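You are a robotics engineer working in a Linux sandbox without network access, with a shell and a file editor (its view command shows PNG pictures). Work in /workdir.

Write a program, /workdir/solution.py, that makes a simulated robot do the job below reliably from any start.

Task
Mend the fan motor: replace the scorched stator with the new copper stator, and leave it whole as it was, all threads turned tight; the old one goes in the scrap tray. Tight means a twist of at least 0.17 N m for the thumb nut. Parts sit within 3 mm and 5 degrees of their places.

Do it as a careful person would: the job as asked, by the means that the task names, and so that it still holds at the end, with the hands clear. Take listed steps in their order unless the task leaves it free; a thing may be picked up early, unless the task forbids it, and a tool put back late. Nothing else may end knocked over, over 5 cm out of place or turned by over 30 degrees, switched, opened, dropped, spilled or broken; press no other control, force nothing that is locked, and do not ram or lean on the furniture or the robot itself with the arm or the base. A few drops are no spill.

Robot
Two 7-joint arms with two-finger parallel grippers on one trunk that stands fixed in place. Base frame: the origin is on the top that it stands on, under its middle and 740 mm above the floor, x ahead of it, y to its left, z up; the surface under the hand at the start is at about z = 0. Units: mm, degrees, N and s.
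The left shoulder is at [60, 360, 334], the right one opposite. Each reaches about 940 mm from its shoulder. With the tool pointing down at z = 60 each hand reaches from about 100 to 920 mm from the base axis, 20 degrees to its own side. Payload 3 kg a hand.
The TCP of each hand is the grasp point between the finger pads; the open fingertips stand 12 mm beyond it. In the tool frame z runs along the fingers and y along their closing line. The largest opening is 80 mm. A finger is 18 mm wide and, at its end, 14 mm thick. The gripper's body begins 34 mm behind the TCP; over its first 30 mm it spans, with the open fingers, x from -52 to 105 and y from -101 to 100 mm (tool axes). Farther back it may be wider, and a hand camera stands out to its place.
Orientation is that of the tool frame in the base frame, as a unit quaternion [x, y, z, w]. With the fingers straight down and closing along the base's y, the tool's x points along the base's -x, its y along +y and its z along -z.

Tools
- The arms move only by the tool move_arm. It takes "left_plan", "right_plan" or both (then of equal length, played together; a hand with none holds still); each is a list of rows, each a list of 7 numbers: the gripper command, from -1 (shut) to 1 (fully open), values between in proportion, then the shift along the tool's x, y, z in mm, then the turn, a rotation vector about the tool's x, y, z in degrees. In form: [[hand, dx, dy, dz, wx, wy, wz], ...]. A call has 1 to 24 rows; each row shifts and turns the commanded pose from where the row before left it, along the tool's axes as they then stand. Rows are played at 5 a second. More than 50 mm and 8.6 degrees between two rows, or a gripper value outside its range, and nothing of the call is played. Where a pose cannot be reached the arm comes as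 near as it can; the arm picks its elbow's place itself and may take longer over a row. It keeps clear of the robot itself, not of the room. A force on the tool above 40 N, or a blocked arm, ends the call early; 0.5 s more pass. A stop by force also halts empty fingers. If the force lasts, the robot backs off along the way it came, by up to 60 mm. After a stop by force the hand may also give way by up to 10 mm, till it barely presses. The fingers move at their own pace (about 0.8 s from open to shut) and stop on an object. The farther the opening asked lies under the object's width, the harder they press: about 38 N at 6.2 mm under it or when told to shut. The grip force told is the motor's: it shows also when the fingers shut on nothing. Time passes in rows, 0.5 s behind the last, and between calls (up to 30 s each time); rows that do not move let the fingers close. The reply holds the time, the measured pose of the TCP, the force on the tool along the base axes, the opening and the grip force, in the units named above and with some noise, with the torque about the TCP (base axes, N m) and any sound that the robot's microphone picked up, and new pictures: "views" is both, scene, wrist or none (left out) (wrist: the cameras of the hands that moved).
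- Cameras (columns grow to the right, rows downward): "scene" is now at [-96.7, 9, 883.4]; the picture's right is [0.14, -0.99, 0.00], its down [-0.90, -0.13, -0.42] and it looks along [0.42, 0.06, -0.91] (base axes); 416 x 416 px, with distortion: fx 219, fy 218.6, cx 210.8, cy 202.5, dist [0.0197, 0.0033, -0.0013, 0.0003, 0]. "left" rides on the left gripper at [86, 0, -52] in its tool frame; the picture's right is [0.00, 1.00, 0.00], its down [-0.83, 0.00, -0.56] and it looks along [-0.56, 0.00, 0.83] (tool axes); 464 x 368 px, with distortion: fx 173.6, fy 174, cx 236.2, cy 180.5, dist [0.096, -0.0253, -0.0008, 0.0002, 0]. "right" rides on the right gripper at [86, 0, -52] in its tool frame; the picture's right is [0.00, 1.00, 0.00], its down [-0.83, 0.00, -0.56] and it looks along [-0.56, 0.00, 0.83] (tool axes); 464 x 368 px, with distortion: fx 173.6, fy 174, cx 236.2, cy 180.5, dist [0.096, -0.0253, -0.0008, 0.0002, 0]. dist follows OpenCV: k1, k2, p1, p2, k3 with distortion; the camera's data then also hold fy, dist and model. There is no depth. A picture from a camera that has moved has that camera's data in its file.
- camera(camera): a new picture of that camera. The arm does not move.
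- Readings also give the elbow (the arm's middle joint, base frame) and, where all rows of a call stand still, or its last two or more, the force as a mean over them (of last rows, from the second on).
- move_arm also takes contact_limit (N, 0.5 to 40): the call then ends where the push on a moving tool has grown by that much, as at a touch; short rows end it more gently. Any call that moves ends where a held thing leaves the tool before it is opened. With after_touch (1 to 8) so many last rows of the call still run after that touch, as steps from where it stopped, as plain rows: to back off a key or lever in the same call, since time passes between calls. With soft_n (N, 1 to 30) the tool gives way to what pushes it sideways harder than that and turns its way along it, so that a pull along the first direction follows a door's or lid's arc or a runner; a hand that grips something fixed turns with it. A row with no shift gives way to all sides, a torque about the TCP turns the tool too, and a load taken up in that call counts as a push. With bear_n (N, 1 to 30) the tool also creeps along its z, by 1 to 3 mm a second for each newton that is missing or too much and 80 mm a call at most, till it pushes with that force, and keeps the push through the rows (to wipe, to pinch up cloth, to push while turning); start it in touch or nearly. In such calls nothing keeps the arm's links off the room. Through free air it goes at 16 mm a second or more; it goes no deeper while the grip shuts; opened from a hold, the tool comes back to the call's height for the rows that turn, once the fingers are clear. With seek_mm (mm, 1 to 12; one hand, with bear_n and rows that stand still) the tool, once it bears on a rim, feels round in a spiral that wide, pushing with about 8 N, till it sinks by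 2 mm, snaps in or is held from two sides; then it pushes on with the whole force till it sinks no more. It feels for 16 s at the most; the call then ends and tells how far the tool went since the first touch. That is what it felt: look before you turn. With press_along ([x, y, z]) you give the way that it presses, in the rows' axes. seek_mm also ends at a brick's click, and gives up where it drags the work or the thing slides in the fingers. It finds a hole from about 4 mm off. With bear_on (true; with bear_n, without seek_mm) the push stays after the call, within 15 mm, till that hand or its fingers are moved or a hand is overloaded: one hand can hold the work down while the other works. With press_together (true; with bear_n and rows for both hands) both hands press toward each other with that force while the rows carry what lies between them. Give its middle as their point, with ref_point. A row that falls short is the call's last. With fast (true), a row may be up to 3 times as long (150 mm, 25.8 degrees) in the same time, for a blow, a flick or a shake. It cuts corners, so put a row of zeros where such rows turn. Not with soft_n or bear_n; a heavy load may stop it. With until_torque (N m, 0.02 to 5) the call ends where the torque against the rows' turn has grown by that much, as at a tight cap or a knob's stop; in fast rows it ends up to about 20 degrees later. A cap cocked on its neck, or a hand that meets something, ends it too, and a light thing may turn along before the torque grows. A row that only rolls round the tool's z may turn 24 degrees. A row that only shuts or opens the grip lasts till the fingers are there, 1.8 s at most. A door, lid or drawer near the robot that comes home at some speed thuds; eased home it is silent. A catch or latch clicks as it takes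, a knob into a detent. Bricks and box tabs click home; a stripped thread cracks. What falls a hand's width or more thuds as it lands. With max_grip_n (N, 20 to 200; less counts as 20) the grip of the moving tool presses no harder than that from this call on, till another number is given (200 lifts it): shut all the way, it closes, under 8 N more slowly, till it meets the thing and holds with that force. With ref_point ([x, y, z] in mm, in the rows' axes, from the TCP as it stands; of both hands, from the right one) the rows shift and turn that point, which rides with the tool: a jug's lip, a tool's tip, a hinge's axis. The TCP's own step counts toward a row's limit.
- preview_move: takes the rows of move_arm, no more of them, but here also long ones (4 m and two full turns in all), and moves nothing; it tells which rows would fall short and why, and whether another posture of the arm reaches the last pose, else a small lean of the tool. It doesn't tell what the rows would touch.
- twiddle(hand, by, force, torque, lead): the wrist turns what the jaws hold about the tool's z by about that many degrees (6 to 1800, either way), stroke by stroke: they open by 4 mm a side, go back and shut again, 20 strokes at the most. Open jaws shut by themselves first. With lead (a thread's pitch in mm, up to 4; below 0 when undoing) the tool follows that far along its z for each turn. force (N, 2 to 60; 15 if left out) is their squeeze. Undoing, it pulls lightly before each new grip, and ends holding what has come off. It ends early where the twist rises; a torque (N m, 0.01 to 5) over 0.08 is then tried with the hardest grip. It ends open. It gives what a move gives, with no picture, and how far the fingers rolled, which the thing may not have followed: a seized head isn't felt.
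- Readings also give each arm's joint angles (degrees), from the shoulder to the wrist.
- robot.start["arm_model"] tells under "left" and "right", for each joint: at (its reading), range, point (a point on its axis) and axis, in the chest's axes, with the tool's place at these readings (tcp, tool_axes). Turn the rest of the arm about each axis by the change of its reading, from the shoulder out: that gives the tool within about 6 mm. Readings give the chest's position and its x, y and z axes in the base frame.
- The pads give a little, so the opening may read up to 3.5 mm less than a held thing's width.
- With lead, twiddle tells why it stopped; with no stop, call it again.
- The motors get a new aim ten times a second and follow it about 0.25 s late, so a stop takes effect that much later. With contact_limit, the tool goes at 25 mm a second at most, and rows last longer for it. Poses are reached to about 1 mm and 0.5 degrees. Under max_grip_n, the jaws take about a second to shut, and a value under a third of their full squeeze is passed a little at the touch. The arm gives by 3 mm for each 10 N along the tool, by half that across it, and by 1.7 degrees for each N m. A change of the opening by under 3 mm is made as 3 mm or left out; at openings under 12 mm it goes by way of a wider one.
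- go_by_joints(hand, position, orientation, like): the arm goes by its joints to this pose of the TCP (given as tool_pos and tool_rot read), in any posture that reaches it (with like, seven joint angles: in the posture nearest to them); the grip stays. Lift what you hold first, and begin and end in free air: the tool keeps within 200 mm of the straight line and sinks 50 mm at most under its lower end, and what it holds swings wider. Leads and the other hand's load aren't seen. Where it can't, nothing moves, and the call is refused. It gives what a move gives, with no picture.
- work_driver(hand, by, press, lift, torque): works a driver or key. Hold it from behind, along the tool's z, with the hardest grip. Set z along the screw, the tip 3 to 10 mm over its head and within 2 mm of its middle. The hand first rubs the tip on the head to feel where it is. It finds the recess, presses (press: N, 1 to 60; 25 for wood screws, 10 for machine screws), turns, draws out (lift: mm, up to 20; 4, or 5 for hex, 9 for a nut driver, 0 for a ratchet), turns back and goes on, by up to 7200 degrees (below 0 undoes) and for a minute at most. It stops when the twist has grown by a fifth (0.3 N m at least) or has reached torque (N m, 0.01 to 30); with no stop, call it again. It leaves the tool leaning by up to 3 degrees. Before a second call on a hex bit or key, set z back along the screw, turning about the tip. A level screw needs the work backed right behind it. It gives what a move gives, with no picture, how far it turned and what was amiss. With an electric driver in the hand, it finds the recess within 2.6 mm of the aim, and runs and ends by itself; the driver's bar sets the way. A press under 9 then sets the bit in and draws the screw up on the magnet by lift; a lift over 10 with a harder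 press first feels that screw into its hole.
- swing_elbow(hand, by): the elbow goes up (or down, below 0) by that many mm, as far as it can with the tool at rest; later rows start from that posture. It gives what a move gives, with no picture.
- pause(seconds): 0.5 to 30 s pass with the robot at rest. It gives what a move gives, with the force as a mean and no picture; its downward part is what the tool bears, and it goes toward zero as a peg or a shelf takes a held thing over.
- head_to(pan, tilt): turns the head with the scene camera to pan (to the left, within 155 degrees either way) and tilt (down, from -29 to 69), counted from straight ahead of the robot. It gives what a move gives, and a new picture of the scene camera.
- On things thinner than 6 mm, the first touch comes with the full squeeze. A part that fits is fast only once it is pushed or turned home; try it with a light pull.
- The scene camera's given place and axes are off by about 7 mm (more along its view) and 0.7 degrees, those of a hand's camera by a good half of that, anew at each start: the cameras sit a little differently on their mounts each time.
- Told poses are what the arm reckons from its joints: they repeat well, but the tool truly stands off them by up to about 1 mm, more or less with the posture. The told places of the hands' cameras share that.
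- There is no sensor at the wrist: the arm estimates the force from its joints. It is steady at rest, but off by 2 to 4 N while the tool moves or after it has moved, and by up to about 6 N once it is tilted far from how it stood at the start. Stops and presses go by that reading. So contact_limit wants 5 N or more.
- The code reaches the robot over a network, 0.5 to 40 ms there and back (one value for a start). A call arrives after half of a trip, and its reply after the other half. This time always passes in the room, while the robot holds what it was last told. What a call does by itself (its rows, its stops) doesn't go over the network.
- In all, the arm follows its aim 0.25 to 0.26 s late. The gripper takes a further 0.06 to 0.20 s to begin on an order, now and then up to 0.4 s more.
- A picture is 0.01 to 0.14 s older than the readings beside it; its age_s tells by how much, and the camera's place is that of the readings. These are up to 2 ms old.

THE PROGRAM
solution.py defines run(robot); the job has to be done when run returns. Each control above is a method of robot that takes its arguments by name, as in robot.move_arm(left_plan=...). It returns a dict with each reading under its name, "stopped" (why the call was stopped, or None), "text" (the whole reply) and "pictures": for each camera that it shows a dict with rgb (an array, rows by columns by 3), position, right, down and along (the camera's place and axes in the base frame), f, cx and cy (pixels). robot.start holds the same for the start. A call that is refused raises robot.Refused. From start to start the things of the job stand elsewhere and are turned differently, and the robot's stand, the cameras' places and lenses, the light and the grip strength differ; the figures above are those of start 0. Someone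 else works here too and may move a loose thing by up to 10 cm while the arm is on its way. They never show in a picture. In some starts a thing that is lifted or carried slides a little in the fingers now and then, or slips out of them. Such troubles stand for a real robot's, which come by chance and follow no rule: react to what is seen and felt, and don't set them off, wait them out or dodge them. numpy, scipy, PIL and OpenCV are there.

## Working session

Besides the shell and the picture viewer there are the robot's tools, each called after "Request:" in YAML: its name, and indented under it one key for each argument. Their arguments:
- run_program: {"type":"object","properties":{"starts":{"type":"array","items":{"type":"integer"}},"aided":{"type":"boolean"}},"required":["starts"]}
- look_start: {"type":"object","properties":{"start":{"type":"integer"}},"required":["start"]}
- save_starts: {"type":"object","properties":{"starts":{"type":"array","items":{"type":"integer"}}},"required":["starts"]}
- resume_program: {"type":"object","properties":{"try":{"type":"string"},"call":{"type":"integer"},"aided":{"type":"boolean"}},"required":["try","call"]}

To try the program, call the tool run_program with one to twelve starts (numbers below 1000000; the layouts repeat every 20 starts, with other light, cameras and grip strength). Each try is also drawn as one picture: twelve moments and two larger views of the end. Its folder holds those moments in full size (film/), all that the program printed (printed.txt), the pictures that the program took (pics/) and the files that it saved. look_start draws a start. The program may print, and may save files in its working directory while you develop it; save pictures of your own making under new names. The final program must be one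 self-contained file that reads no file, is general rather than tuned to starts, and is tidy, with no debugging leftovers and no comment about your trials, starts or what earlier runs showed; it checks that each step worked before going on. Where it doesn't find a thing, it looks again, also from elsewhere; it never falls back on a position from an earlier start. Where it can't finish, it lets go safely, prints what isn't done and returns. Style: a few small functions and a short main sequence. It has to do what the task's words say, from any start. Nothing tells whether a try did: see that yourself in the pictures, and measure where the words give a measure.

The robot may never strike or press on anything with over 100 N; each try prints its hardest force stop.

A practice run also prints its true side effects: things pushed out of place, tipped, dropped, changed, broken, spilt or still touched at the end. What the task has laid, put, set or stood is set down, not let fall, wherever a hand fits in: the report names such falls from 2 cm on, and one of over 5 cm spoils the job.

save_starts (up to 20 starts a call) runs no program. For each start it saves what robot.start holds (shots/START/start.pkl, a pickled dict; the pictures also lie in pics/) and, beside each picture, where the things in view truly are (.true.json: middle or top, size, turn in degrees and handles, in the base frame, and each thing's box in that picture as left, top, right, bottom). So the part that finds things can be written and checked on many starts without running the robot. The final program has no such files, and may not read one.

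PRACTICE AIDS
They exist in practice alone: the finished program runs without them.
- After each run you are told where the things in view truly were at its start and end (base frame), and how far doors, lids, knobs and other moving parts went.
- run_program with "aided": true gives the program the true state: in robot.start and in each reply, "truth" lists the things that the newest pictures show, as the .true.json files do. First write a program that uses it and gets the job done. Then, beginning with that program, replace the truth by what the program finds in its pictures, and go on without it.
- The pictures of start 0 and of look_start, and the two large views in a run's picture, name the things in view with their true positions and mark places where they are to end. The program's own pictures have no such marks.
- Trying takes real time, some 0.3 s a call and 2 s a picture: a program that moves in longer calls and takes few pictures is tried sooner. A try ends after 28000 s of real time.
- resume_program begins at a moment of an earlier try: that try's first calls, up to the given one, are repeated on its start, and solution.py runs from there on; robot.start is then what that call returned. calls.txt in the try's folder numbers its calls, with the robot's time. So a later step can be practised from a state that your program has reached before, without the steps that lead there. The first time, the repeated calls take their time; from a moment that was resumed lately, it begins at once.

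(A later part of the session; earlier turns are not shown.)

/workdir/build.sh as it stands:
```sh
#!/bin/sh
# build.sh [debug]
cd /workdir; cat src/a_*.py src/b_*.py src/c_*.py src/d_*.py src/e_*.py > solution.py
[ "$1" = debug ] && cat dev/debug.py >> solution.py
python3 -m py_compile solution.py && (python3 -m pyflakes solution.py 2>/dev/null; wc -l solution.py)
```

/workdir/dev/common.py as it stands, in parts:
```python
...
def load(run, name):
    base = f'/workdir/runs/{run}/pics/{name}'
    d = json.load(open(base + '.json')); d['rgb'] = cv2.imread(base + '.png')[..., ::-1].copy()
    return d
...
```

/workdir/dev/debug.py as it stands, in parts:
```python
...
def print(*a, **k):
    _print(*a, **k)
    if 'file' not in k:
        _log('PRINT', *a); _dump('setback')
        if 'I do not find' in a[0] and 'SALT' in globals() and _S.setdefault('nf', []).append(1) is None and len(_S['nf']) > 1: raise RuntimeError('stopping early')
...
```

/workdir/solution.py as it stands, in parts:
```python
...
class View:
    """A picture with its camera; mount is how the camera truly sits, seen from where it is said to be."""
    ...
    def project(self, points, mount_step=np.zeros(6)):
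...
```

Request:
run_program:
  starts: [124,125,126,127,128,129,130,131,132,133,134,135]

```text
start 124: the program ran to its end; ended at 863 s after 557 calls; force stops 0; side effects: none; picture: runs/060_start124/film.png
truly, at the start (base frame, mm): motor base middle [350.0, 82.0, 52.0], turned -113.0 degrees; copper stator middle [195.0, 81.0, 20.0], turned -16.0 degrees; bearing bracket middle [350.0, 82.0, 82.0], turned -113.0 degrees; thumb nut middle [369.0, 126.0, 101.0], turned -113.0 degrees; scorched stator middle [350.0, 82.0, 47.0], turned -113.0 degrees; scrap top [187.0, -114.0, 4.0], turned 146.0 degrees; fan motor leaflet middle [556.0, 171.0, 133.0], turned -87.0 degrees; rotor block middle [360.0, 270.0, 10.0], turned -90.0 degrees; primary coil middle [340.0, -405.0, 14.0], turned -90.0 degrees; scrap tray middle [187.0, -114.0, 11.0], turned 146.0 degrees
truly, at the end (base frame, mm): motor base middle [349.0, 81.0, 52.0], turned -113.0 degrees; copper stator middle [349.0, 81.0, 47.0], turned -23.0 degrees; rotor middle [349.0, 81.0, 71.0], turned -128.0 degrees; bearing bracket middle [350.0, 81.0, 82.0], turned -113.0 degrees; thumb nut middle [368.0, 126.0, 101.0], turned -59.0 degrees; thumb nut middle [330.0, 37.0, 101.0], turned 73.0 degrees; scorched stator middle [188.0, -113.0, 24.0], turned -109.0 degrees; scrap top [187.0, -114.0, 4.0], turned 146.0 degrees

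start 125: the program ran to its end; ended at 870 s after 541 calls; force stops 0; side effects: none; picture: runs/060_start125/film.png
truly, at the start (base frame, mm): motor base middle [150.0, 51.0, 52.0], turned -80.0 degrees; copper stator middle [298.0, -19.0, 20.0], turned 18.0 degrees; bearing bracket middle [150.0, 51.0, 82.0], turned -80.0 degrees; thumb nut middle [141.0, 98.0, 101.0], turned -80.0 degrees; thumb nut middle [158.0, 3.0, 101.0], turned -80.0 degrees; scorched stator middle [150.0, 51.0, 47.0], turned -80.0 degrees; scrap top [290.0, -170.0, 4.0], turned -90.0 degrees; fan motor leaflet middle [579.0, 51.0, 133.0], turned -91.0 degrees; rotor block middle [360.0, 270.0, 10.0], turned -90.0 degrees
truly, at the end (base frame, mm): motor base middle [150.0, 50.0, 52.0], turned -79.0 degrees; copper stator middle [151.0, 50.0, 47.0], turned 11.0 degrees; rotor middle [150.0, 50.0, 71.0], turned -79.0 degrees; bearing bracket middle [151.0, 50.0, 82.0], turned -79.0 degrees; thumb nut middle [141.0, 97.0, 101.0], turned -64.0 degrees; thumb nut middle [160.0, 3.0, 101.0], turned -129.0 degrees; scorched stator middle [290.0, -168.0, 24.0], turned -60.0 degrees; scrap top [290.0, -170.0, 4.0], turned -90.0 degrees

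start 126: the program ran to its end; ended at 906 s after 572 calls; force stops 0; side effects: none; picture: runs/060_start126/film.png
truly, at the start (base frame, mm): motor base middle [321.0, 120.0, 52.0], turned -59.0 degrees; copper stator middle [328.0, -43.0, 20.0], turned 142.0 degrees; bearing bracket middle [321.0, 120.0, 82.0], turned -59.0 degrees; scorched stator middle [321.0, 120.0, 47.0], turned -59.0 degrees; scrap top [290.0, -170.0, 4.0], turned -90.0 degrees; fan motor leaflet middle [579.0, 121.0, 133.0], turned -90.0 degrees; rotor block middle [360.0, 270.0, 10.0], turned -90.0 degrees; scrap tray middle [290.0, -170.0, 11.0], turned -90.0 degrees
truly, at the end (base frame, mm): motor base middle [320.0, 122.0, 52.0], turned -60.0 degrees; copper stator middle [320.0, 122.0, 47.0], turned -150.0 degrees; rotor middle [320.0, 122.0, 71.0], turned -61.0 degrees; bearing bracket middle [320.0, 122.0, 82.0], turned -61.0 degrees; thumb nut middle [296.0, 164.0, 101.0], turned -93.0 degrees; thumb nut middle [344.0, 80.0, 101.0], turned -129.0 degrees; scorched stator middle [290.0, -169.0, 24.0], turned -60.0 degrees; scrap top [290.0, -170.0, 4.0], turned -90.0 degrees

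start 127: the program ran to its end; ended at 924 s after 578 calls; force stops 0; side effects: none; picture: runs/060_start127/film.png
truly, at the start (base frame, mm): motor base middle [188.0, 138.0, 52.0], turned -115.0 degrees; copper stator middle [295.0, -67.0, 20.0], turned -169.0 degrees; bearing bracket middle [188.0, 138.0, 82.0], turned -115.0 degrees; thumb nut middle [208.0, 182.0, 101.0], turned -115.0 degrees; thumb nut middle [168.0, 95.0, 101.0], turned -115.0 degrees; scorched stator middle [188.0, 138.0, 47.0], turned -115.0 degrees; scrap top [152.0, -163.0, 4.0], turned -132.0 degrees; fan motor leaflet middle [570.0, -41.0, 133.0], turned -99.0 degrees; rotor block middle [360.0, 170.0, 10.0], turned -90.0 degrees
truly, at the end (base frame, mm): motor base middle [189.0, 138.0, 52.0], turned -116.0 degrees; copper stator middle [189.0, 138.0, 47.0], turned 154.0 degrees; rotor middle [189.0, 138.0, 71.0], turned -116.0 degrees; bearing bracket middle [189.0, 139.0, 82.0], turned -117.0 degrees; thumb nut middle [210.0, 181.0, 101.0], turned 25.0 degrees; thumb nut middle [167.0, 95.0, 101.0], turned 114.0 degrees; scorched stator middle [153.0, -163.0, 24.0], turned -117.0 degrees; scrap top [152.0, -163.0, 4.0], turned -132.0 degrees

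start 128: the program ran to its end; ended at 821 s after 533 calls; force stops 0; side effects: none; picture: runs/060_start128/film.png
truly, at the start (base frame, mm): motor base middle [180.0, 78.0, 52.0], turned -97.0 degrees; copper stator middle [393.0, -25.0, 20.0], turned 146.0 degrees; bearing bracket middle [180.0, 78.0, 82.0], turned -97.0 degrees; scorched stator middle [180.0, 78.0, 47.0], turned -97.0 degrees; scrap top [261.0, -87.0, 4.0], turned -23.0 degrees; fan motor leaflet middle [623.0, -5.0, 133.0], turned -93.0 degrees; rotor block middle [360.0, 270.0, 10.0], turned -90.0 degrees; scrap tray middle [261.0, -87.0, 11.0], turned -23.0 degrees
truly, at the end (base frame, mm): motor base middle [179.0, 78.0, 52.0], turned -99.0 degrees; copper stator middle [180.0, 78.0, 47.0], turned 171.0 degrees; rotor middle [179.0, 77.0, 71.0], turned -98.0 degrees; bearing bracket middle [180.0, 77.0, 82.0], turned -99.0 degrees; thumb nut middle [187.0, 125.0, 101.0], turned -118.0 degrees; thumb nut middle [172.0, 30.0, 101.0], turned 19.0 degrees; scorched stator middle [261.0, -87.0, 24.0], turned -98.0 degrees; scrap top [261.0, -87.0, 4.0], turned -23.0 degrees

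start 129: the program ran to its end; ended at 889 s after 551 calls; force stops 0; side effects: none; picture: runs/060_start129/film.png
truly, at the start (base frame, mm): motor base middle [326.0, -11.0, 52.0], turned -86.0 degrees; copper stator middle [160.0, -42.0, 20.0], turned -56.0 degrees; bearing bracket middle [326.0, -11.0, 82.0], turned -86.0 degrees; scorched stator middle [326.0, -11.0, 47.0], turned -86.0 degrees; scrap top [240.0, -220.0, 4.0], turned -90.0 degrees; fan motor leaflet middle [558.0, 38.0, 133.0], turned -93.0 degrees; iron yoke middle [380.0, -590.0, 12.0], turned -90.0 degrees; primary coil middle [290.0, -455.0, 14.0], turned -90.0 degrees; fibre spacer middle [292.0, -548.0, 20.0], turned -90.0 degrees; rotor block middle [310.0, 220.0, 10.0], turned -90.0 degrees; transformer leaflet middle [569.0, -800.0, 133.0], turned -90.0 degrees; fibre spacer middle [292.0, -632.0, 20.0], turned -90.0 degrees
truly, at the end (base frame, mm): motor base middle [327.0, -12.0, 52.0], turned -86.0 degrees; copper stator middle [327.0, -12.0, 47.0], turned -86.0 degrees; bearing bracket middle [327.0, -12.0, 82.0], turned -86.0 degrees; thumb nut middle [323.0, 36.0, 101.0], turned 66.0 degrees; thumb nut middle [330.0, -60.0, 101.0], turned -68.0 degrees; scorched stator middle [241.0, -220.0, 24.0], turned -90.0 degrees; scrap top [240.0, -220.0, 4.0], turned -90.0 degrees

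start 130: the program ran to its end; ended at 887 s after 579 calls; force stops 0; side effects: none; picture: runs/060_start130/film.png
truly, at the start (base frame, mm): motor base middle [166.0, 67.0, 52.0], turned -113.0 degrees; copper stator middle [324.0, 26.0, 20.0], turned -29.0 degrees; bearing bracket middle [166.0, 67.0, 82.0], turned -113.0 degrees; thumb nut middle [185.0, 111.0, 101.0], turned -113.0 degrees; thumb nut middle [147.0, 22.0, 101.0], turned -113.0 degrees; scorched stator middle [166.0, 67.0, 47.0], turned -113.0 degrees; scrap top [290.0, -170.0, 4.0], turned -90.0 degrees; fan motor leaflet middle [542.0, 160.0, 133.0], turned -100.0 degrees; rotor block middle [360.0, 270.0, 10.0], turned -90.0 degrees; scrap tray middle [290.0, -170.0, 11.0], turned -90.0 degrees
truly, at the end (base frame, mm): motor base middle [165.0, 66.0, 52.0], turned -113.0 degrees; copper stator middle [164.0, 66.0, 47.0], turned -23.0 degrees; rotor middle [165.0, 66.0, 71.0], turned -113.0 degrees; bearing bracket middle [164.0, 66.0, 82.0], turned -113.0 degrees; thumb nut middle [183.0, 110.0, 101.0], turned -65.0 degrees; thumb nut middle [146.0, 22.0, 101.0], turned 141.0 degrees; scorched stator middle [291.0, -169.0, 24.0], turned -15.0 degrees; scrap top [290.0, -170.0, 4.0], turned -90.0 degrees

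start 131: the program ran to its end; ended at 823 s after 534 calls; force stops 0; side effects: none; picture: runs/060_start131/film.png
truly, at the start (base frame, mm): motor base middle [310.0, 105.0, 52.0], turned -103.0 degrees; copper stator middle [184.0, -38.0, 20.0], turned 23.0 degrees; rotor middle [310.0, 105.0, 71.0], turned -103.0 degrees; bearing bracket middle [310.0, 105.0, 82.0], turned -103.0 degrees; thumb nut middle [321.0, 152.0, 101.0], turned -103.0 degrees; thumb nut middle [300.0, 58.0, 101.0], turned -103.0 degrees; scorched stator middle [310.0, 105.0, 47.0], turned -103.0 degrees; scrap top [153.0, 123.0, 4.0], turned 8.0 degrees; fan motor leaflet middle [529.0, 166.0, 133.0], turned -93.0 degrees; rotor block middle [310.0, 320.0, 10.0], turned -90.0 degrees
truly, at the end (base frame, mm): motor base middle [309.0, 106.0, 52.0], turned -103.0 degrees; copper stator middle [309.0, 106.0, 47.0], turned -13.0 degrees; rotor middle [309.0, 106.0, 71.0], turned -103.0 degrees; bearing bracket middle [309.0, 106.0, 82.0], turned -104.0 degrees; thumb nut middle [320.0, 153.0, 101.0], turned 18.0 degrees; thumb nut middle [298.0, 59.0, 101.0], turned 154.0 degrees; scorched stator middle [151.0, 123.0, 24.0], turned -112.0 degrees; scrap top [153.0, 123.0, 4.0], turned 8.0 degrees

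start 132: the program ran to its end; ended at 822 s after 530 calls; force stops 0; side effects: none; picture: runs/060_start132/film.png
truly, at the start (base frame, mm): motor base middle [357.0, 27.0, 52.0], turned -81.0 degrees; copper stator middle [137.0, 230.0, 20.0], turned -144.0 degrees; bearing bracket middle [357.0, 27.0, 82.0], turned -81.0 degrees; thumb nut middle [350.0, 75.0, 101.0], turned -81.0 degrees; thumb nut middle [364.0, -20.0, 101.0], turned -81.0 degrees; scorched stator middle [357.0, 27.0, 47.0], turned -81.0 degrees; scrap top [290.0, -170.0, 4.0], turned -90.0 degrees; fan motor leaflet middle [614.0, 146.0, 133.0], turned -92.0 degrees; primary coil middle [340.0, -405.0, 14.0], turned -90.0 degrees; scrap tray middle [290.0, -170.0, 11.0], turned -90.0 degrees; iron yoke middle [430.0, -540.0, 12.0], turned -90.0 degrees; fibre spacer middle [342.0, -498.0, 20.0], turned -90.0 degrees
truly, at the end (base frame, mm): motor base middle [357.0, 27.0, 52.0], turned -81.0 degrees; copper stator middle [357.0, 27.0, 47.0], turned -171.0 degrees; rotor middle [357.0, 27.0, 71.0], turned -81.0 degrees; bearing bracket middle [356.0, 27.0, 82.0], turned -81.0 degrees; thumb nut middle [349.0, 74.0, 101.0], turned -5.0 degrees; thumb nut middle [364.0, -20.0, 101.0], turned -97.0 degrees; scorched stator middle [292.0, -169.0, 24.0], turned -30.0 degrees; scrap top [290.0, -170.0, 4.0], turned -90.0 degrees

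start 133: the program ran to its end; ended at 921 s after 573 calls; force stops 0; side effects: none; picture: runs/060_start133/film.png
truly, at the start (base frame, mm): motor base middle [247.0, 114.0, 52.0], turned -148.0 degrees; copper stator middle [142.0, -125.0, 20.0], turned -147.0 degrees; bearing bracket middle [247.0, 114.0, 82.0], turned -148.0 degrees; scorched stator middle [247.0, 114.0, 47.0], turned -148.0 degrees; scrap top [296.0, -106.0, 4.0], turned 174.0 degrees; fan motor leaflet middle [570.0, 83.0, 133.0], turned -78.0 degrees; rotor block middle [360.0, 270.0, 10.0], turned -90.0 degrees; scrap tray middle [296.0, -106.0, 11.0], turned 174.0 degrees
truly, at the end (base frame, mm): motor base middle [248.0, 111.0, 52.0], turned -149.0 degrees; copper stator middle [248.0, 111.0, 47.0], turned -59.0 degrees; rotor middle [248.0, 111.0, 71.0], turned -149.0 degrees; bearing bracket middle [248.0, 111.0, 82.0], turned -149.0 degrees; thumb nut middle [289.0, 136.0, 101.0], turned 159.0 degrees; thumb nut middle [207.0, 86.0, 101.0], turned 2.0 degrees; scorched stator middle [296.0, -107.0, 24.0], turned -127.0 degrees; scrap top [296.0, -106.0, 4.0], turned 174.0 degrees

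start 134: the program ran to its end; ended at 1086 s after 656 calls; force stops 0; side effects: none; picture: runs/060_start134/film.png
truly, at the start (base frame, mm): motor base middle [154.0, 110.0, 52.0], turned -64.0 degrees; copper stator middle [295.0, -182.0, 20.0], turned 55.0 degrees; bearing bracket middle [154.0, 110.0, 82.0], turned -64.0 degrees; thumb nut middle [134.0, 153.0, 101.0], turned -64.0 degrees; thumb nut middle [175.0, 67.0, 101.0], turned -64.0 degrees; scorched stator middle [154.0, 110.0, 47.0], turned -64.0 degrees; scrap top [149.0, -122.0, 4.0], turned -115.0 degrees; fan motor leaflet middle [554.0, 96.0, 133.0], turned -89.0 degrees; rotor block middle [360.0, 170.0, 10.0], turned -90.0 degrees
truly, at the end (base frame, mm): motor base middle [152.0, 110.0, 52.0], turned -65.0 degrees; copper stator middle [152.0, 110.0, 47.0], turned 115.0 degrees; rotor middle [152.0, 110.0, 71.0], turned -64.0 degrees; bearing bracket middle [153.0, 110.0, 82.0], turned -65.0 degrees; thumb nut middle [132.0, 153.0, 101.0], turned -21.0 degrees; thumb nut middle [173.0, 67.0, 101.0], turned 65.0 degrees; scorched stator middle [150.0, -118.0, 24.0], turned -71.0 degrees; scrap top [149.0, -122.0, 4.0], turned -115.0 degrees
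Trying again: the thumb nut is not where it was.

start 135: the program ran to its end; ended at 831 s after 533 calls; force stops 0; side effects: none; picture: runs/060_start135/film.png
truly, at the start (base frame, mm): motor base middle [200.0, 91.0, 52.0], turned -140.0 degrees; copper stator middle [416.0, 62.0, 20.0], turned 101.0 degrees; bearing bracket middle [200.0, 91.0, 82.0], turned -140.0 degrees; thumb nut middle [237.0, 122.0, 101.0], turned -140.0 degrees; thumb nut middle [163.0, 60.0, 101.0], turned -140.0 degrees; scorched stator middle [200.0, 91.0, 47.0], turned -140.0 degrees; scrap top [283.0, -85.0, 4.0], turned 21.0 degrees; fan motor leaflet middle [582.0, 53.0, 133.0], turned -95.0 degrees; rotor block middle [360.0, 170.0, 10.0], turned -90.0 degrees
truly, at the end (base frame, mm): motor base middle [200.0, 92.0, 52.0], turned -140.0 degrees; copper stator middle [200.0, 93.0, 47.0], turned 130.0 degrees; rotor middle [200.0, 93.0, 71.0], turned -140.0 degrees; bearing bracket middle [200.0, 92.0, 82.0], turned -141.0 degrees; thumb nut middle [237.0, 123.0, 101.0], turned 81.0 degrees; thumb nut middle [163.0, 62.0, 101.0], turned 81.0 degrees; scorched stator middle [282.0, -85.0, 24.0], turned -145.0 degrees; scrap top [283.0, -85.0, 4.0], turned 21.0 degrees
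```

```bash
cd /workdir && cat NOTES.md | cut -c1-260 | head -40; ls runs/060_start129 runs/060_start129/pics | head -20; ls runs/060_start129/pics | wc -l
```

```text
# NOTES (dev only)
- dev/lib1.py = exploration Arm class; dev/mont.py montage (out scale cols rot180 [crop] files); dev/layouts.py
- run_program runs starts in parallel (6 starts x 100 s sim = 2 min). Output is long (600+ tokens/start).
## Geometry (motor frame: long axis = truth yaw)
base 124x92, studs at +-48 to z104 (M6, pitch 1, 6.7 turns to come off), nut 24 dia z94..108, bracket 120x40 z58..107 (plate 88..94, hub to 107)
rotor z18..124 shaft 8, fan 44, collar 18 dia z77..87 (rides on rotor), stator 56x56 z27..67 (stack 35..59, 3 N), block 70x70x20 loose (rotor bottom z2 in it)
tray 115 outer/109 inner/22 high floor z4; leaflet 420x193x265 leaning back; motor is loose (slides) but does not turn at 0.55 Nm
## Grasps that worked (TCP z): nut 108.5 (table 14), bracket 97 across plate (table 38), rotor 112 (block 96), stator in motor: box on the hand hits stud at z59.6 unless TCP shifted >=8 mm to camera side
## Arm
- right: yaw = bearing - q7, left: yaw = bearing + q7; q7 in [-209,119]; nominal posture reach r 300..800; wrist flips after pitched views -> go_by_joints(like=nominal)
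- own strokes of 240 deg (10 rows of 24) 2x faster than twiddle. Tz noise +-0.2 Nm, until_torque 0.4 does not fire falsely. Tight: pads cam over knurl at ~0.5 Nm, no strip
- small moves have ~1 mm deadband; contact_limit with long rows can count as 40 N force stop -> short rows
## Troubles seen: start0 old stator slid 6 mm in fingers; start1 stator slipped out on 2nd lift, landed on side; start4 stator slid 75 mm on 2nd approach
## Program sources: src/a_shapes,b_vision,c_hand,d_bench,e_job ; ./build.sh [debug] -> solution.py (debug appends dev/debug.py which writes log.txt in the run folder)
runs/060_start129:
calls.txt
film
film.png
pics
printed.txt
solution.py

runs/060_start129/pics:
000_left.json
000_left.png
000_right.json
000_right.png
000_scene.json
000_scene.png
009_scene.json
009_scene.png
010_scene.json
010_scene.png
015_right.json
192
```

View /workdir/runs/060_start129/film.png

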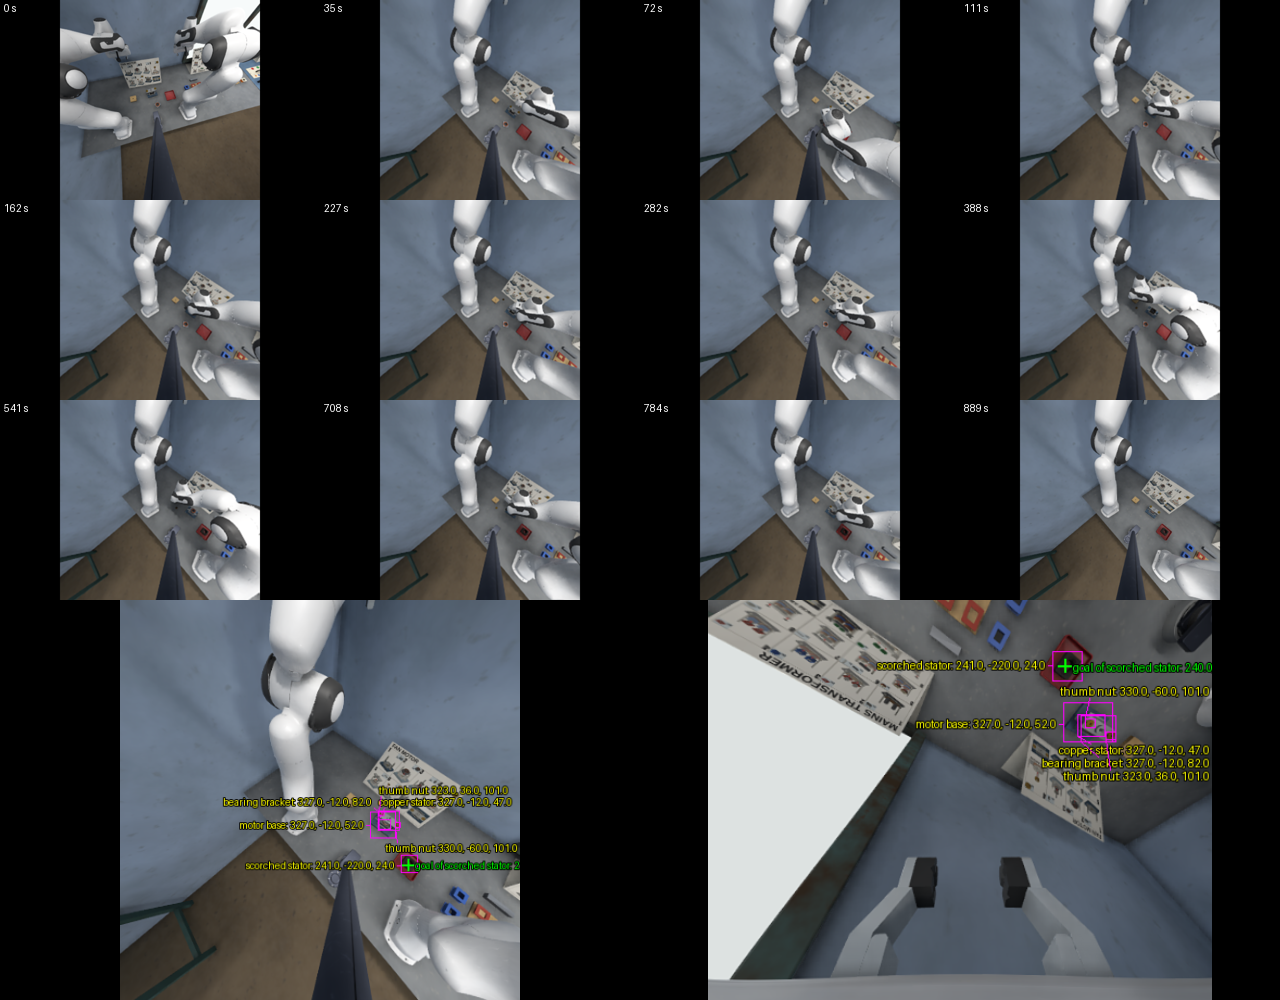

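```bash
cd /workdir && python3 - <<'E'
import glob, json, numpy as np, cv2
from PIL import Image
import solution as S
def crops(run, target, size, pick):
    out=[]
    for f in sorted(glob.glob(f'runs/{run}/pics/*_right.json')+glob.glob(f'runs/{run}/pics/*_left.json')):
        j=json.load(open(f)); n=int(f.split('/')[-1][:3])
        j['rgb']=np.array(Image.open(f[:-4]+'png').convert('RGB'))
        try: v=S.View(j)
        except Exception as e: print(j.keys(), e); return []
        d=np.linalg.norm(v.eye-target); p=v.project(np.array([target],float))[0]
        if pick(n,d) and 40<p[0]<424 and 40<p[1]<300:
            r=int(size*174/d)
            c=cv2.getRectSubPix(j['rgb'],(2*r,2*r),tuple(map(float,p)))
            c=cv2.resize(c,(300,300),interpolation=cv2.INTER_CUBIC)[::-1,::-1].copy()
            cv2.putText(c,str(n),(4,16),0,0.5,(255,255,0)); out.append(c)
    return out
a=crops('060_start129',np.array([160,-42,20]),50,lambda n,d:d<220 and n<330)
b=crops('060_start129',np.array([327,-12,70]),70,lambda n,d:d<170 and n>300)
print(len(a),len(b))
sel=a[:2]+a[-2:]+[b[int(k)] for k in np.linspace(0,len(b)-1,8)]
Image.fromarray(np.vstack([np.hstack(sel[i:i+4]) for i in (0,4,8)])).save('pics/chk129.png')
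E
```

```text
1 23Traceback (most recent call last):
  File "<stdin>", line 22, in <module>
    return _nx.concatenate(arrs, 0, dtype=dtype, casting=casting)
           ~~~~~~~~~~~~~~~^^^^^^^^^^^^^^^^^^^^^^^^^^^^^^^^^^^^^^^
ValueError: all the input array dimensions except for the concatenation axis must match exactly, but along dimension 1, the array at index 0 has size 1200 and the array at index 2 has size 600
```

View /workdir/pics/chk129.png

```text
The path /workdir/pics/chk129.png does not exist. Please provide a valid path.
```

```bash
cd /workdir && cat > dev/crops.py <<'E'
import glob, json, numpy as np, cv2, sys
sys.path.insert(0,'/workdir')
from PIL import Image
import good_059 as S
def crops(run, target, size, pick):
    out=[]
    for f in sorted(glob.glob(f'/workdir/runs/{run}/pics/*_right.json')+glob.glob(f'/workdir/runs/{run}/pics/*_left.json')):
        j=json.load(open(f)); n=int(f.split('/')[-1][:3])
        j['rgb']=np.array(Image.open(f[:-4]+'png').convert('RGB'))
        v=S.View(j)
        d=np.linalg.norm(v.eye-target); p=v.project(np.array([target],float))[0]
        if pick(n,d) and 40<p[0]<424 and 40<p[1]<300:
            r=int(size*174/d)
            c=cv2.getRectSubPix(j['rgb'],(2*r,2*r),tuple(map(float,p)))
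            c=cv2.resize(c,(300,300),interpolation=cv2.INTER_CUBIC)[::-1,::-1].copy()
            cv2.putText(c,str(n),(4,16),0,0.5,(255,255,0)); out.append(c)
    return out
def sheet(sel, name):
    sel=sel+[np.zeros_like(sel[0])]*(-len(sel)%4)
    Image.fromarray(np.vstack([np.hstack(sel[i:i+4]) for i in range(0,len(sel),4)])).save(name)
E
python3 - <<'E'
import sys; sys.path.insert(0,'dev')
from crops import *
a=crops('060_start129',np.array([160,-42,20]),50,lambda n,d:d<200)
b=crops('060_start129',np.array([327,-12,70]),70,lambda n,d:d<170 and n>300)
print(len(a),len(b))
sheet(a[:4]+[b[int(k)] for k in np.linspace(0,len(b)-1,8)],'pics/chk129.png')
E
```

```text
5 23
```

View /workdir/pics/chk129.png

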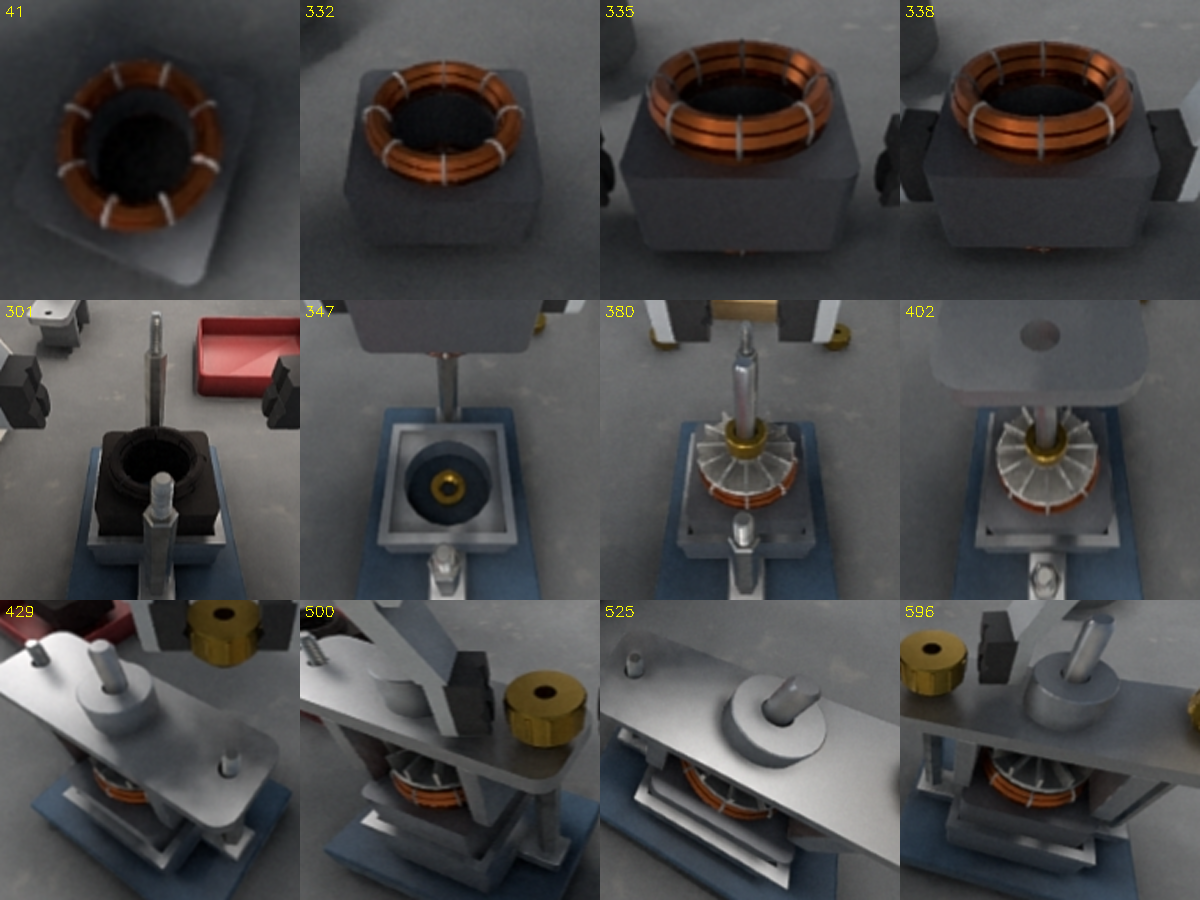

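Request:
run_program:
  starts: [136,137,138,139,140,141,142,143,144,145,146,147]

```text
start 136: the program ran to its end; ended at 810 s after 539 calls; force stops 0; side effects: none; picture: runs/061_start136/film.png
truly, at the start (base frame, mm): motor base middle [372.0, 55.0, 52.0], turned -39.0 degrees; copper stator middle [136.0, 179.0, 20.0], turned 169.0 degrees; rotor middle [372.0, 55.0, 71.0], turned -39.0 degrees; bearing bracket middle [372.0, 55.0, 82.0], turned -39.0 degrees; thumb nut middle [335.0, 86.0, 101.0], turned -39.0 degrees; thumb nut middle [409.0, 25.0, 101.0], turned -39.0 degrees; scorched stator middle [372.0, 55.0, 47.0], turned -39.0 degrees; scrap top [186.0, 35.0, 4.0], turned 144.0 degrees; fan motor leaflet middle [602.0, 175.0, 133.0], turned -85.0 degrees; rotor block middle [360.0, 270.0, 10.0], turned -90.0 degrees; primary coil middle [340.0, -405.0, 14.0], turned -90.0 degrees
truly, at the end (base frame, mm): motor base middle [372.0, 55.0, 52.0], turned -39.0 degrees; copper stator middle [372.0, 55.0, 47.0], turned -129.0 degrees; rotor middle [373.0, 55.0, 71.0], turned -39.0 degrees; bearing bracket middle [373.0, 56.0, 82.0], turned -40.0 degrees; thumb nut middle [335.0, 86.0, 101.0], turned -150.0 degrees; thumb nut middle [409.0, 25.0, 101.0], turned -53.0 degrees; scorched stator middle [188.0, 34.0, 24.0], turned -35.0 degrees; scrap top [186.0, 35.0, 4.0], turned 144.0 degrees

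start 137: the program ran to its end; ended at 951 s after 605 calls; force stops 0; side effects: none; picture: runs/061_start137/film.png
truly, at the start (base frame, mm): motor base middle [317.0, 25.0, 52.0], turned -149.0 degrees; copper stator middle [161.0, -117.0, 20.0], turned -32.0 degrees; bearing bracket middle [317.0, 25.0, 82.0], turned -149.0 degrees; thumb nut middle [358.0, 50.0, 101.0], turned -149.0 degrees; thumb nut middle [276.0, 0.0, 101.0], turned -149.0 degrees; scorched stator middle [317.0, 25.0, 47.0], turned -149.0 degrees; scrap top [290.0, -170.0, 4.0], turned -90.0 degrees; fan motor leaflet middle [588.0, 162.0, 133.0], turned -97.0 degrees; rotor block middle [360.0, 270.0, 10.0], turned -90.0 degrees; primary coil middle [340.0, -405.0, 14.0], turned -90.0 degrees
truly, at the end (base frame, mm): motor base middle [317.0, 23.0, 52.0], turned -147.0 degrees; copper stator middle [318.0, 23.0, 47.0], turned -57.0 degrees; rotor middle [318.0, 23.0, 71.0], turned -147.0 degrees; bearing bracket middle [317.0, 24.0, 82.0], turned -147.0 degrees; thumb nut middle [358.0, 49.0, 101.0], turned 150.0 degrees; thumb nut middle [277.0, -3.0, 101.0], turned 38.0 degrees; scorched stator middle [291.0, -169.0, 24.0], turned -180.0 degrees; scrap top [290.0, -170.0, 4.0], turned -90.0 degrees

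start 138: the program ran to its end; ended at 1021 s after 612 calls; force stops 0; side effects: none; picture: runs/061_start138/film.png
truly, at the start (base frame, mm): motor base middle [229.0, 136.0, 52.0], turned -65.0 degrees; copper stator middle [417.0, 77.0, 20.0], turned -39.0 degrees; bearing bracket middle [229.0, 136.0, 82.0], turned -65.0 degrees; thumb nut middle [209.0, 179.0, 101.0], turned -65.0 degrees; thumb nut middle [249.0, 92.0, 101.0], turned -65.0 degrees; scorched stator middle [229.0, 136.0, 47.0], turned -65.0 degrees; scrap top [290.0, -70.0, 4.0], turned -90.0 degrees; fan motor leaflet middle [603.0, 250.0, 133.0], turned -95.0 degrees; rotor block middle [360.0, 370.0, 10.0], turned -90.0 degrees; scrap tray middle [290.0, -70.0, 11.0], turned -90.0 degrees; primary coil middle [340.0, -305.0, 14.0], turned -90.0 degrees
truly, at the end (base frame, mm): motor base middle [227.0, 133.0, 52.0], turned -65.0 degrees; copper stator middle [227.0, 133.0, 47.0], turned 25.0 degrees; rotor middle [227.0, 133.0, 71.0], turned -64.0 degrees; bearing bracket middle [227.0, 133.0, 82.0], turned -65.0 degrees; thumb nut middle [207.0, 177.0, 101.0], turned -51.0 degrees; thumb nut middle [248.0, 90.0, 101.0], turned 14.0 degrees; scorched stator middle [290.0, -71.0, 24.0], turned -105.0 degrees; scrap top [290.0, -70.0, 4.0], turned -90.0 degrees
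Trying again: the thumb nut is not where it was.

start 139: the program ran to its end; ended at 989 s after 600 calls; force stops 0; side effects: none; picture: runs/061_start139/film.png
truly, at the start (base frame, mm): motor base middle [47.0, 167.0, 52.0], turned -19.0 degrees; copper stator middle [144.0, 1.0, 20.0], turned -136.0 degrees; bearing bracket middle [47.0, 167.0, 82.0], turned -19.0 degrees; thumb nut middle [2.0, 183.0, 101.0], turned -19.0 degrees; thumb nut middle [92.0, 152.0, 101.0], turned -19.0 degrees; scorched stator middle [47.0, 167.0, 47.0], turned -19.0 degrees; scrap top [240.0, -120.0, 4.0], turned -90.0 degrees; fan motor leaflet middle [502.0, 158.0, 133.0], turned -88.0 degrees; rotor block middle [310.0, 320.0, 10.0], turned -90.0 degrees
truly, at the end (base frame, mm): motor base middle [64.0, 157.0, 52.0], turned -11.0 degrees; copper stator middle [64.0, 158.0, 47.0], turned -101.0 degrees; rotor middle [64.0, 158.0, 71.0], turned -11.0 degrees; bearing bracket middle [64.0, 158.0, 82.0], turned -11.0 degrees; thumb nut middle [16.0, 166.0, 101.0], turned -64.0 degrees; thumb nut middle [111.0, 148.0, 101.0], turned -111.0 degrees; scorched stator middle [242.0, -121.0, 24.0], turned 1.0 degrees; scrap top [240.0, -120.0, 4.0], turned -90.0 degrees

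start 140: the program ran to its end; ended at 857 s after 552 calls; force stops 0; side effects: none; picture: runs/061_start140/film.png
truly, at the start (base frame, mm): motor base middle [255.0, 141.0, 52.0], turned -132.0 degrees; copper stator middle [314.0, -30.0, 20.0], turned 19.0 degrees; bearing bracket middle [255.0, 141.0, 82.0], turned -132.0 degrees; thumb nut middle [287.0, 176.0, 101.0], turned -132.0 degrees; thumb nut middle [223.0, 105.0, 101.0], turned -132.0 degrees; scorched stator middle [255.0, 141.0, 47.0], turned -132.0 degrees; scrap top [290.0, -170.0, 4.0], turned -90.0 degrees; fan motor leaflet middle [558.0, 180.0, 133.0], turned -100.0 degrees; rotor block middle [360.0, 270.0, 10.0], turned -90.0 degrees
truly, at the end (base frame, mm): motor base middle [254.0, 139.0, 52.0], turned -133.0 degrees; copper stator middle [253.0, 139.0, 47.0], turned -43.0 degrees; rotor middle [253.0, 140.0, 71.0], turned -88.0 degrees; bearing bracket middle [252.0, 140.0, 82.0], turned -133.0 degrees; thumb nut middle [287.0, 174.0, 101.0], turned 124.0 degrees; thumb nut middle [221.0, 104.0, 101.0], turned 132.0 degrees; scorched stator middle [290.0, -170.0, 24.0], turned -15.0 degrees; scrap top [290.0, -170.0, 4.0], turned -90.0 degrees

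start 141: the program ran to its end; ended at 1010 s after 618 calls; force stops 0; side effects: none; picture: runs/061_start141/film.png
truly, at the start (base frame, mm): motor base middle [325.0, -93.0, 52.0], turned -94.0 degrees; copper stator middle [164.0, -1.0, 20.0], turned 153.0 degrees; bearing bracket middle [325.0, -93.0, 82.0], turned -94.0 degrees; thumb nut middle [329.0, -45.0, 101.0], turned -94.0 degrees; thumb nut middle [322.0, -141.0, 101.0], turned -94.0 degrees; scorched stator middle [325.0, -93.0, 47.0], turned -94.0 degrees; scrap top [170.0, -135.0, 4.0], turned -50.0 degrees; fan motor leaflet middle [562.0, 2.0, 133.0], turned -88.0 degrees; iron yoke middle [380.0, -540.0, 12.0], turned -90.0 degrees; fibre spacer middle [292.0, -498.0, 20.0], turned -90.0 degrees; fibre spacer middle [292.0, -582.0, 20.0], turned -90.0 degrees; primary coil middle [290.0, -405.0, 14.0], turned -90.0 degrees; transformer leaflet middle [569.0, -750.0, 133.0], turned -90.0 degrees; spacer board middle [250.0, -540.0, 9.0], turned -90.0 degrees; transformer core middle [275.0, -750.0, 75.0], turned -90.0 degrees
truly, at the end (base frame, mm): motor base middle [321.0, -95.0, 52.0], turned -96.0 degrees; copper stator middle [322.0, -95.0, 47.0], turned 173.0 degrees; rotor middle [321.0, -95.0, 71.0], turned -97.0 degrees; bearing bracket middle [322.0, -95.0, 82.0], turned -97.0 degrees; thumb nut middle [327.0, -47.0, 101.0], turned 65.0 degrees; thumb nut middle [316.0, -143.0, 101.0], turned -127.0 degrees; scorched stator middle [169.0, -134.0, 24.0], turned -95.0 degrees; scrap top [170.0, -135.0, 4.0], turned -50.0 degrees

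start 142: the program ran to its end; ended at 932 s after 600 calls; force stops 0; side effects: none; picture: runs/061_start142/film.png
truly, at the start (base frame, mm): motor base middle [329.0, 26.0, 52.0], turned -60.0 degrees; copper stator middle [203.0, -127.0, 20.0], turned 124.0 degrees; rotor middle [329.0, 26.0, 71.0], turned -60.0 degrees; bearing bracket middle [329.0, 26.0, 82.0], turned -60.0 degrees; thumb nut middle [305.0, 67.0, 101.0], turned -60.0 degrees; thumb nut middle [353.0, -16.0, 101.0], turned -60.0 degrees; scorched stator middle [329.0, 26.0, 47.0], turned -60.0 degrees; scrap top [240.0, -270.0, 4.0], turned -90.0 degrees; fan motor leaflet middle [526.0, -65.0, 133.0], turned -87.0 degrees; scrap tray middle [240.0, -270.0, 11.0], turned -90.0 degrees; rotor block middle [310.0, 170.0, 10.0], turned -90.0 degrees
truly, at the end (base frame, mm): motor base middle [330.0, 27.0, 52.0], turned -61.0 degrees; copper stator middle [330.0, 27.0, 47.0], turned -151.0 degrees; rotor middle [330.0, 27.0, 71.0], turned -61.0 degrees; bearing bracket middle [330.0, 27.0, 82.0], turned -62.0 degrees; thumb nut middle [306.0, 69.0, 101.0], turned -129.0 degrees; thumb nut middle [353.0, -14.0, 101.0], turned 117.0 degrees; scorched stator middle [241.0, -269.0, 24.0], turned -120.0 degrees; scrap top [240.0, -270.0, 4.0], turned -90.0 degrees

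start 143: the program ran to its end; ended at 875 s after 552 calls; force stops 0; side effects: none; picture: runs/061_start143/film.png
truly, at the start (base frame, mm): motor base middle [328.0, 32.0, 52.0], turned -117.0 degrees; copper stator middle [190.0, 110.0, 20.0], turned -105.0 degrees; rotor middle [328.0, 32.0, 71.0], turned -117.0 degrees; bearing bracket middle [328.0, 32.0, 82.0], turned -117.0 degrees; thumb nut middle [350.0, 74.0, 101.0], turned -117.0 degrees; thumb nut middle [306.0, -11.0, 101.0], turned -117.0 degrees; scorched stator middle [328.0, 32.0, 47.0], turned -117.0 degrees; scrap top [112.0, -154.0, 4.0], turned -42.0 degrees; fan motor leaflet middle [534.0, 100.0, 133.0], turned -91.0 degrees; rotor block middle [310.0, 220.0, 10.0], turned -90.0 degrees; primary coil middle [290.0, -455.0, 14.0], turned -90.0 degrees
truly, at the end (base frame, mm): motor base middle [328.0, 31.0, 52.0], turned -117.0 degrees; copper stator middle [329.0, 31.0, 47.0], turned -117.0 degrees; rotor middle [329.0, 31.0, 71.0], turned -117.0 degrees; bearing bracket middle [329.0, 31.0, 82.0], turned -117.0 degrees; thumb nut middle [350.0, 74.0, 101.0], turned -36.0 degrees; thumb nut middle [307.0, -12.0, 101.0], turned 91.0 degrees; scorched stator middle [112.0, -153.0, 24.0], turned -147.0 degrees; scrap top [112.0, -154.0, 4.0], turned -42.0 degrees

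start 144: the program ran to its end; ended at 892 s after 553 calls; force stops 0; side effects: none; picture: runs/061_start144/film.png
truly, at the start (base frame, mm): motor base middle [350.0, 82.0, 52.0], turned -113.0 degrees; copper stator middle [195.0, 81.0, 20.0], turned -16.0 degrees; rotor middle [350.0, 82.0, 71.0], turned -113.0 degrees; bearing bracket middle [350.0, 82.0, 82.0], turned -113.0 degrees; thumb nut middle [369.0, 126.0, 101.0], turned -113.0 degrees; thumb nut middle [331.0, 38.0, 101.0], turned -113.0 degrees; scorched stator middle [350.0, 82.0, 47.0], turned -113.0 degrees; scrap top [187.0, -114.0, 4.0], turned 146.0 degrees; fan motor leaflet middle [556.0, 171.0, 133.0], turned -87.0 degrees; rotor block middle [360.0, 270.0, 10.0], turned -90.0 degrees
truly, at the end (base frame, mm): motor base middle [349.0, 82.0, 52.0], turned -114.0 degrees; copper stator middle [349.0, 82.0, 47.0], turned -24.0 degrees; rotor middle [349.0, 82.0, 71.0], turned -114.0 degrees; bearing bracket middle [349.0, 83.0, 82.0], turned -114.0 degrees; thumb nut middle [368.0, 126.0, 101.0], turned -65.0 degrees; thumb nut middle [330.0, 38.0, 101.0], turned 161.0 degrees; scorched stator middle [187.0, -113.0, 24.0], turned -109.0 degrees; scrap top [187.0, -114.0, 4.0], turned 146.0 degrees

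start 145: the program ran to its end; ended at 832 s after 533 calls; force stops 0; side effects: none; picture: runs/061_start145/film.png
truly, at the start (base frame, mm): motor base middle [150.0, 51.0, 52.0], turned -80.0 degrees; copper stator middle [298.0, -19.0, 20.0], turned 18.0 degrees; bearing bracket middle [150.0, 51.0, 82.0], turned -80.0 degrees; thumb nut middle [141.0, 98.0, 101.0], turned -80.0 degrees; thumb nut middle [158.0, 3.0, 101.0], turned -80.0 degrees; scorched stator middle [150.0, 51.0, 47.0], turned -80.0 degrees; scrap top [290.0, -170.0, 4.0], turned -90.0 degrees; fan motor leaflet middle [579.0, 51.0, 133.0], turned -91.0 degrees; rotor block middle [360.0, 270.0, 10.0], turned -90.0 degrees
truly, at the end (base frame, mm): motor base middle [150.0, 50.0, 52.0], turned -80.0 degrees; copper stator middle [150.0, 51.0, 47.0], turned 9.0 degrees; rotor middle [150.0, 51.0, 71.0], turned -81.0 degrees; bearing bracket middle [150.0, 51.0, 82.0], turned -81.0 degrees; thumb nut middle [142.0, 98.0, 101.0], turned -21.0 degrees; thumb nut middle [158.0, 3.0, 101.0], turned 154.0 degrees; scorched stator middle [292.0, -171.0, 24.0], turned -30.0 degrees; scrap top [290.0, -170.0, 4.0], turned -90.0 degrees

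start 146: the program ran to its end; ended at 1051 s after 631 calls; force stops 0; side effects: none; picture: runs/061_start146/film.png
truly, at the start (base frame, mm): motor base middle [321.0, 120.0, 52.0], turned -59.0 degrees; copper stator middle [328.0, -43.0, 20.0], turned 142.0 degrees; bearing bracket middle [321.0, 120.0, 82.0], turned -59.0 degrees; scorched stator middle [321.0, 120.0, 47.0], turned -59.0 degrees; scrap top [290.0, -170.0, 4.0], turned -90.0 degrees; fan motor leaflet middle [579.0, 121.0, 133.0], turned -90.0 degrees; rotor block middle [360.0, 270.0, 10.0], turned -90.0 degrees; scrap tray middle [290.0, -170.0, 11.0], turned -90.0 degrees
truly, at the end (base frame, mm): motor base middle [312.0, 124.0, 52.0], turned -48.0 degrees; copper stator middle [313.0, 124.0, 47.0], turned -138.0 degrees; rotor middle [313.0, 124.0, 71.0], turned -35.0 degrees; bearing bracket middle [313.0, 125.0, 82.0], turned -48.0 degrees; thumb nut middle [280.0, 160.0, 101.0], turned -56.0 degrees; thumb nut middle [344.0, 89.0, 101.0], turned -64.0 degrees; scorched stator middle [291.0, -170.0, 24.0], turned -15.0 degrees; scrap top [290.0, -170.0, 4.0], turned -90.0 degrees
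Trying again: the thumb nut slipped out of the fingers.
Trying again: the thumb nut slipped out of the fingers.

start 147: the program ran to its end; ended at 1170 s after 706 calls; force stops 0; side effects: none; picture: runs/061_start147/film.png
truly, at the start (base frame, mm): motor base middle [188.0, 139.0, 52.0], turned -115.0 degrees; copper stator middle [295.0, -67.0, 20.0], turned -169.0 degrees; bearing bracket middle [188.0, 139.0, 82.0], turned -115.0 degrees; thumb nut middle [208.0, 182.0, 101.0], turned -115.0 degrees; thumb nut middle [168.0, 95.0, 101.0], turned -115.0 degrees; scorched stator middle [188.0, 139.0, 47.0], turned -115.0 degrees; scrap top [152.0, -163.0, 4.0], turned -132.0 degrees; fan motor leaflet middle [570.0, -41.0, 133.0], turned -99.0 degrees; rotor block middle [360.0, 170.0, 10.0], turned -90.0 degrees
truly, at the end (base frame, mm): motor base middle [190.0, 137.0, 52.0], turned -115.0 degrees; copper stator middle [190.0, 137.0, 47.0], turned 155.0 degrees; rotor middle [190.0, 137.0, 71.0], turned -115.0 degrees; bearing bracket middle [190.0, 137.0, 82.0], turned -115.0 degrees; thumb nut middle [210.0, 181.0, 101.0], turned -140.0 degrees; thumb nut middle [170.0, 94.0, 101.0], turned -179.0 degrees; scorched stator middle [152.0, -163.0, 24.0], turned -146.0 degrees; scrap top [152.0, -163.0, 4.0], turned -132.0 degrees
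Trying again: the thumb nut slipped out of the fingers.
```

```bash
cd /workdir && head -c 1500 runs/061_start146/calls.txt; echo; grep -n -i "left the\|slip\|thud\|stopped" runs/061_start146/calls.txt | cut -c1-200 | head -40
```

```text
1 1.1 s move_arm
2 4.0 s go_by_joints
3 5.1 s move_arm
4 7.9 s go_by_joints
5 10.9 s go_by_joints
6 13.9 s go_by_joints
7 15.0 s head_to
8 18.1 s head_to
9 21.2 s go_by_joints
10 26.8 s move_arm
11 28.1 s move_arm
12 28.8 s move_arm
13 31.8 s move_arm
14 32.5 s move_arm
15 35.8 s move_arm
16 36.5 s move_arm
17 39.6 s move_arm
18 40.3 s move_arm
19 43.3 s move_arm
20 44.6 s move_arm
21 46.1 s go_by_joints
22 47.4 s move_arm
23 48.1 s move_arm
24 53.7 s move_arm
25 54.4 s move_arm
26 58.7 s move_arm
27 59.4 s move_arm
28 65.0 s move_arm
29 66.2 s move_arm
30 67.8 s move_arm
31 69.7 s go_by_joints
32 71.2 s move_arm
33 72.0 s move_arm
34 75.3 s move_arm
35 76.0 s move_arm
36 76.1 s preview_move
37 77.2 s move_arm
38 82.7 s move_arm
39 83.8 s move_arm
40 84.5 s move_arm
41 85.4 s move_arm
42 87.8 s move_arm
43 88.5 s move_arm
44 89.4 s move_arm
45 90.1 s move_arm
46 91.1 s move_arm
47 93.6 s move_arm
48 94.3 s move_arm
49 95.6 s move_arm
50 98.2 s move_arm
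51 99.3 s move_arm
52 101.8 s move_arm
53 102.5 s move_arm
54 103.8 s move_arm
55 106.4 s move_arm
56 107.5 s move_arm
57 111.2 s move_arm
58 111.9 s move_arm
59 113.2 s move_arm
60 115.8 s move_arm
61 116.7 s move_arm
62 119.6 s move_arm
63 120.3 s move_arm
64 121.7 s move_arm
65 124.2 s move_arm
66 125.1 s move_arm
67 127.7 s move_arm
68 128.4 s move_arm
69 129.8 s move_arm
70 132.3 s move_arm
71 133.2 s move_arm
72 136.1 s move_arm
73 136.8 s move_arm
74 138.2 s move_arm
75 140.7 s move_arm
76 141.6 s move_arm
77 144.5 s mov
```

```bash
cd /workdir && ./build.sh debug
```

```text
1867 solution.py
```

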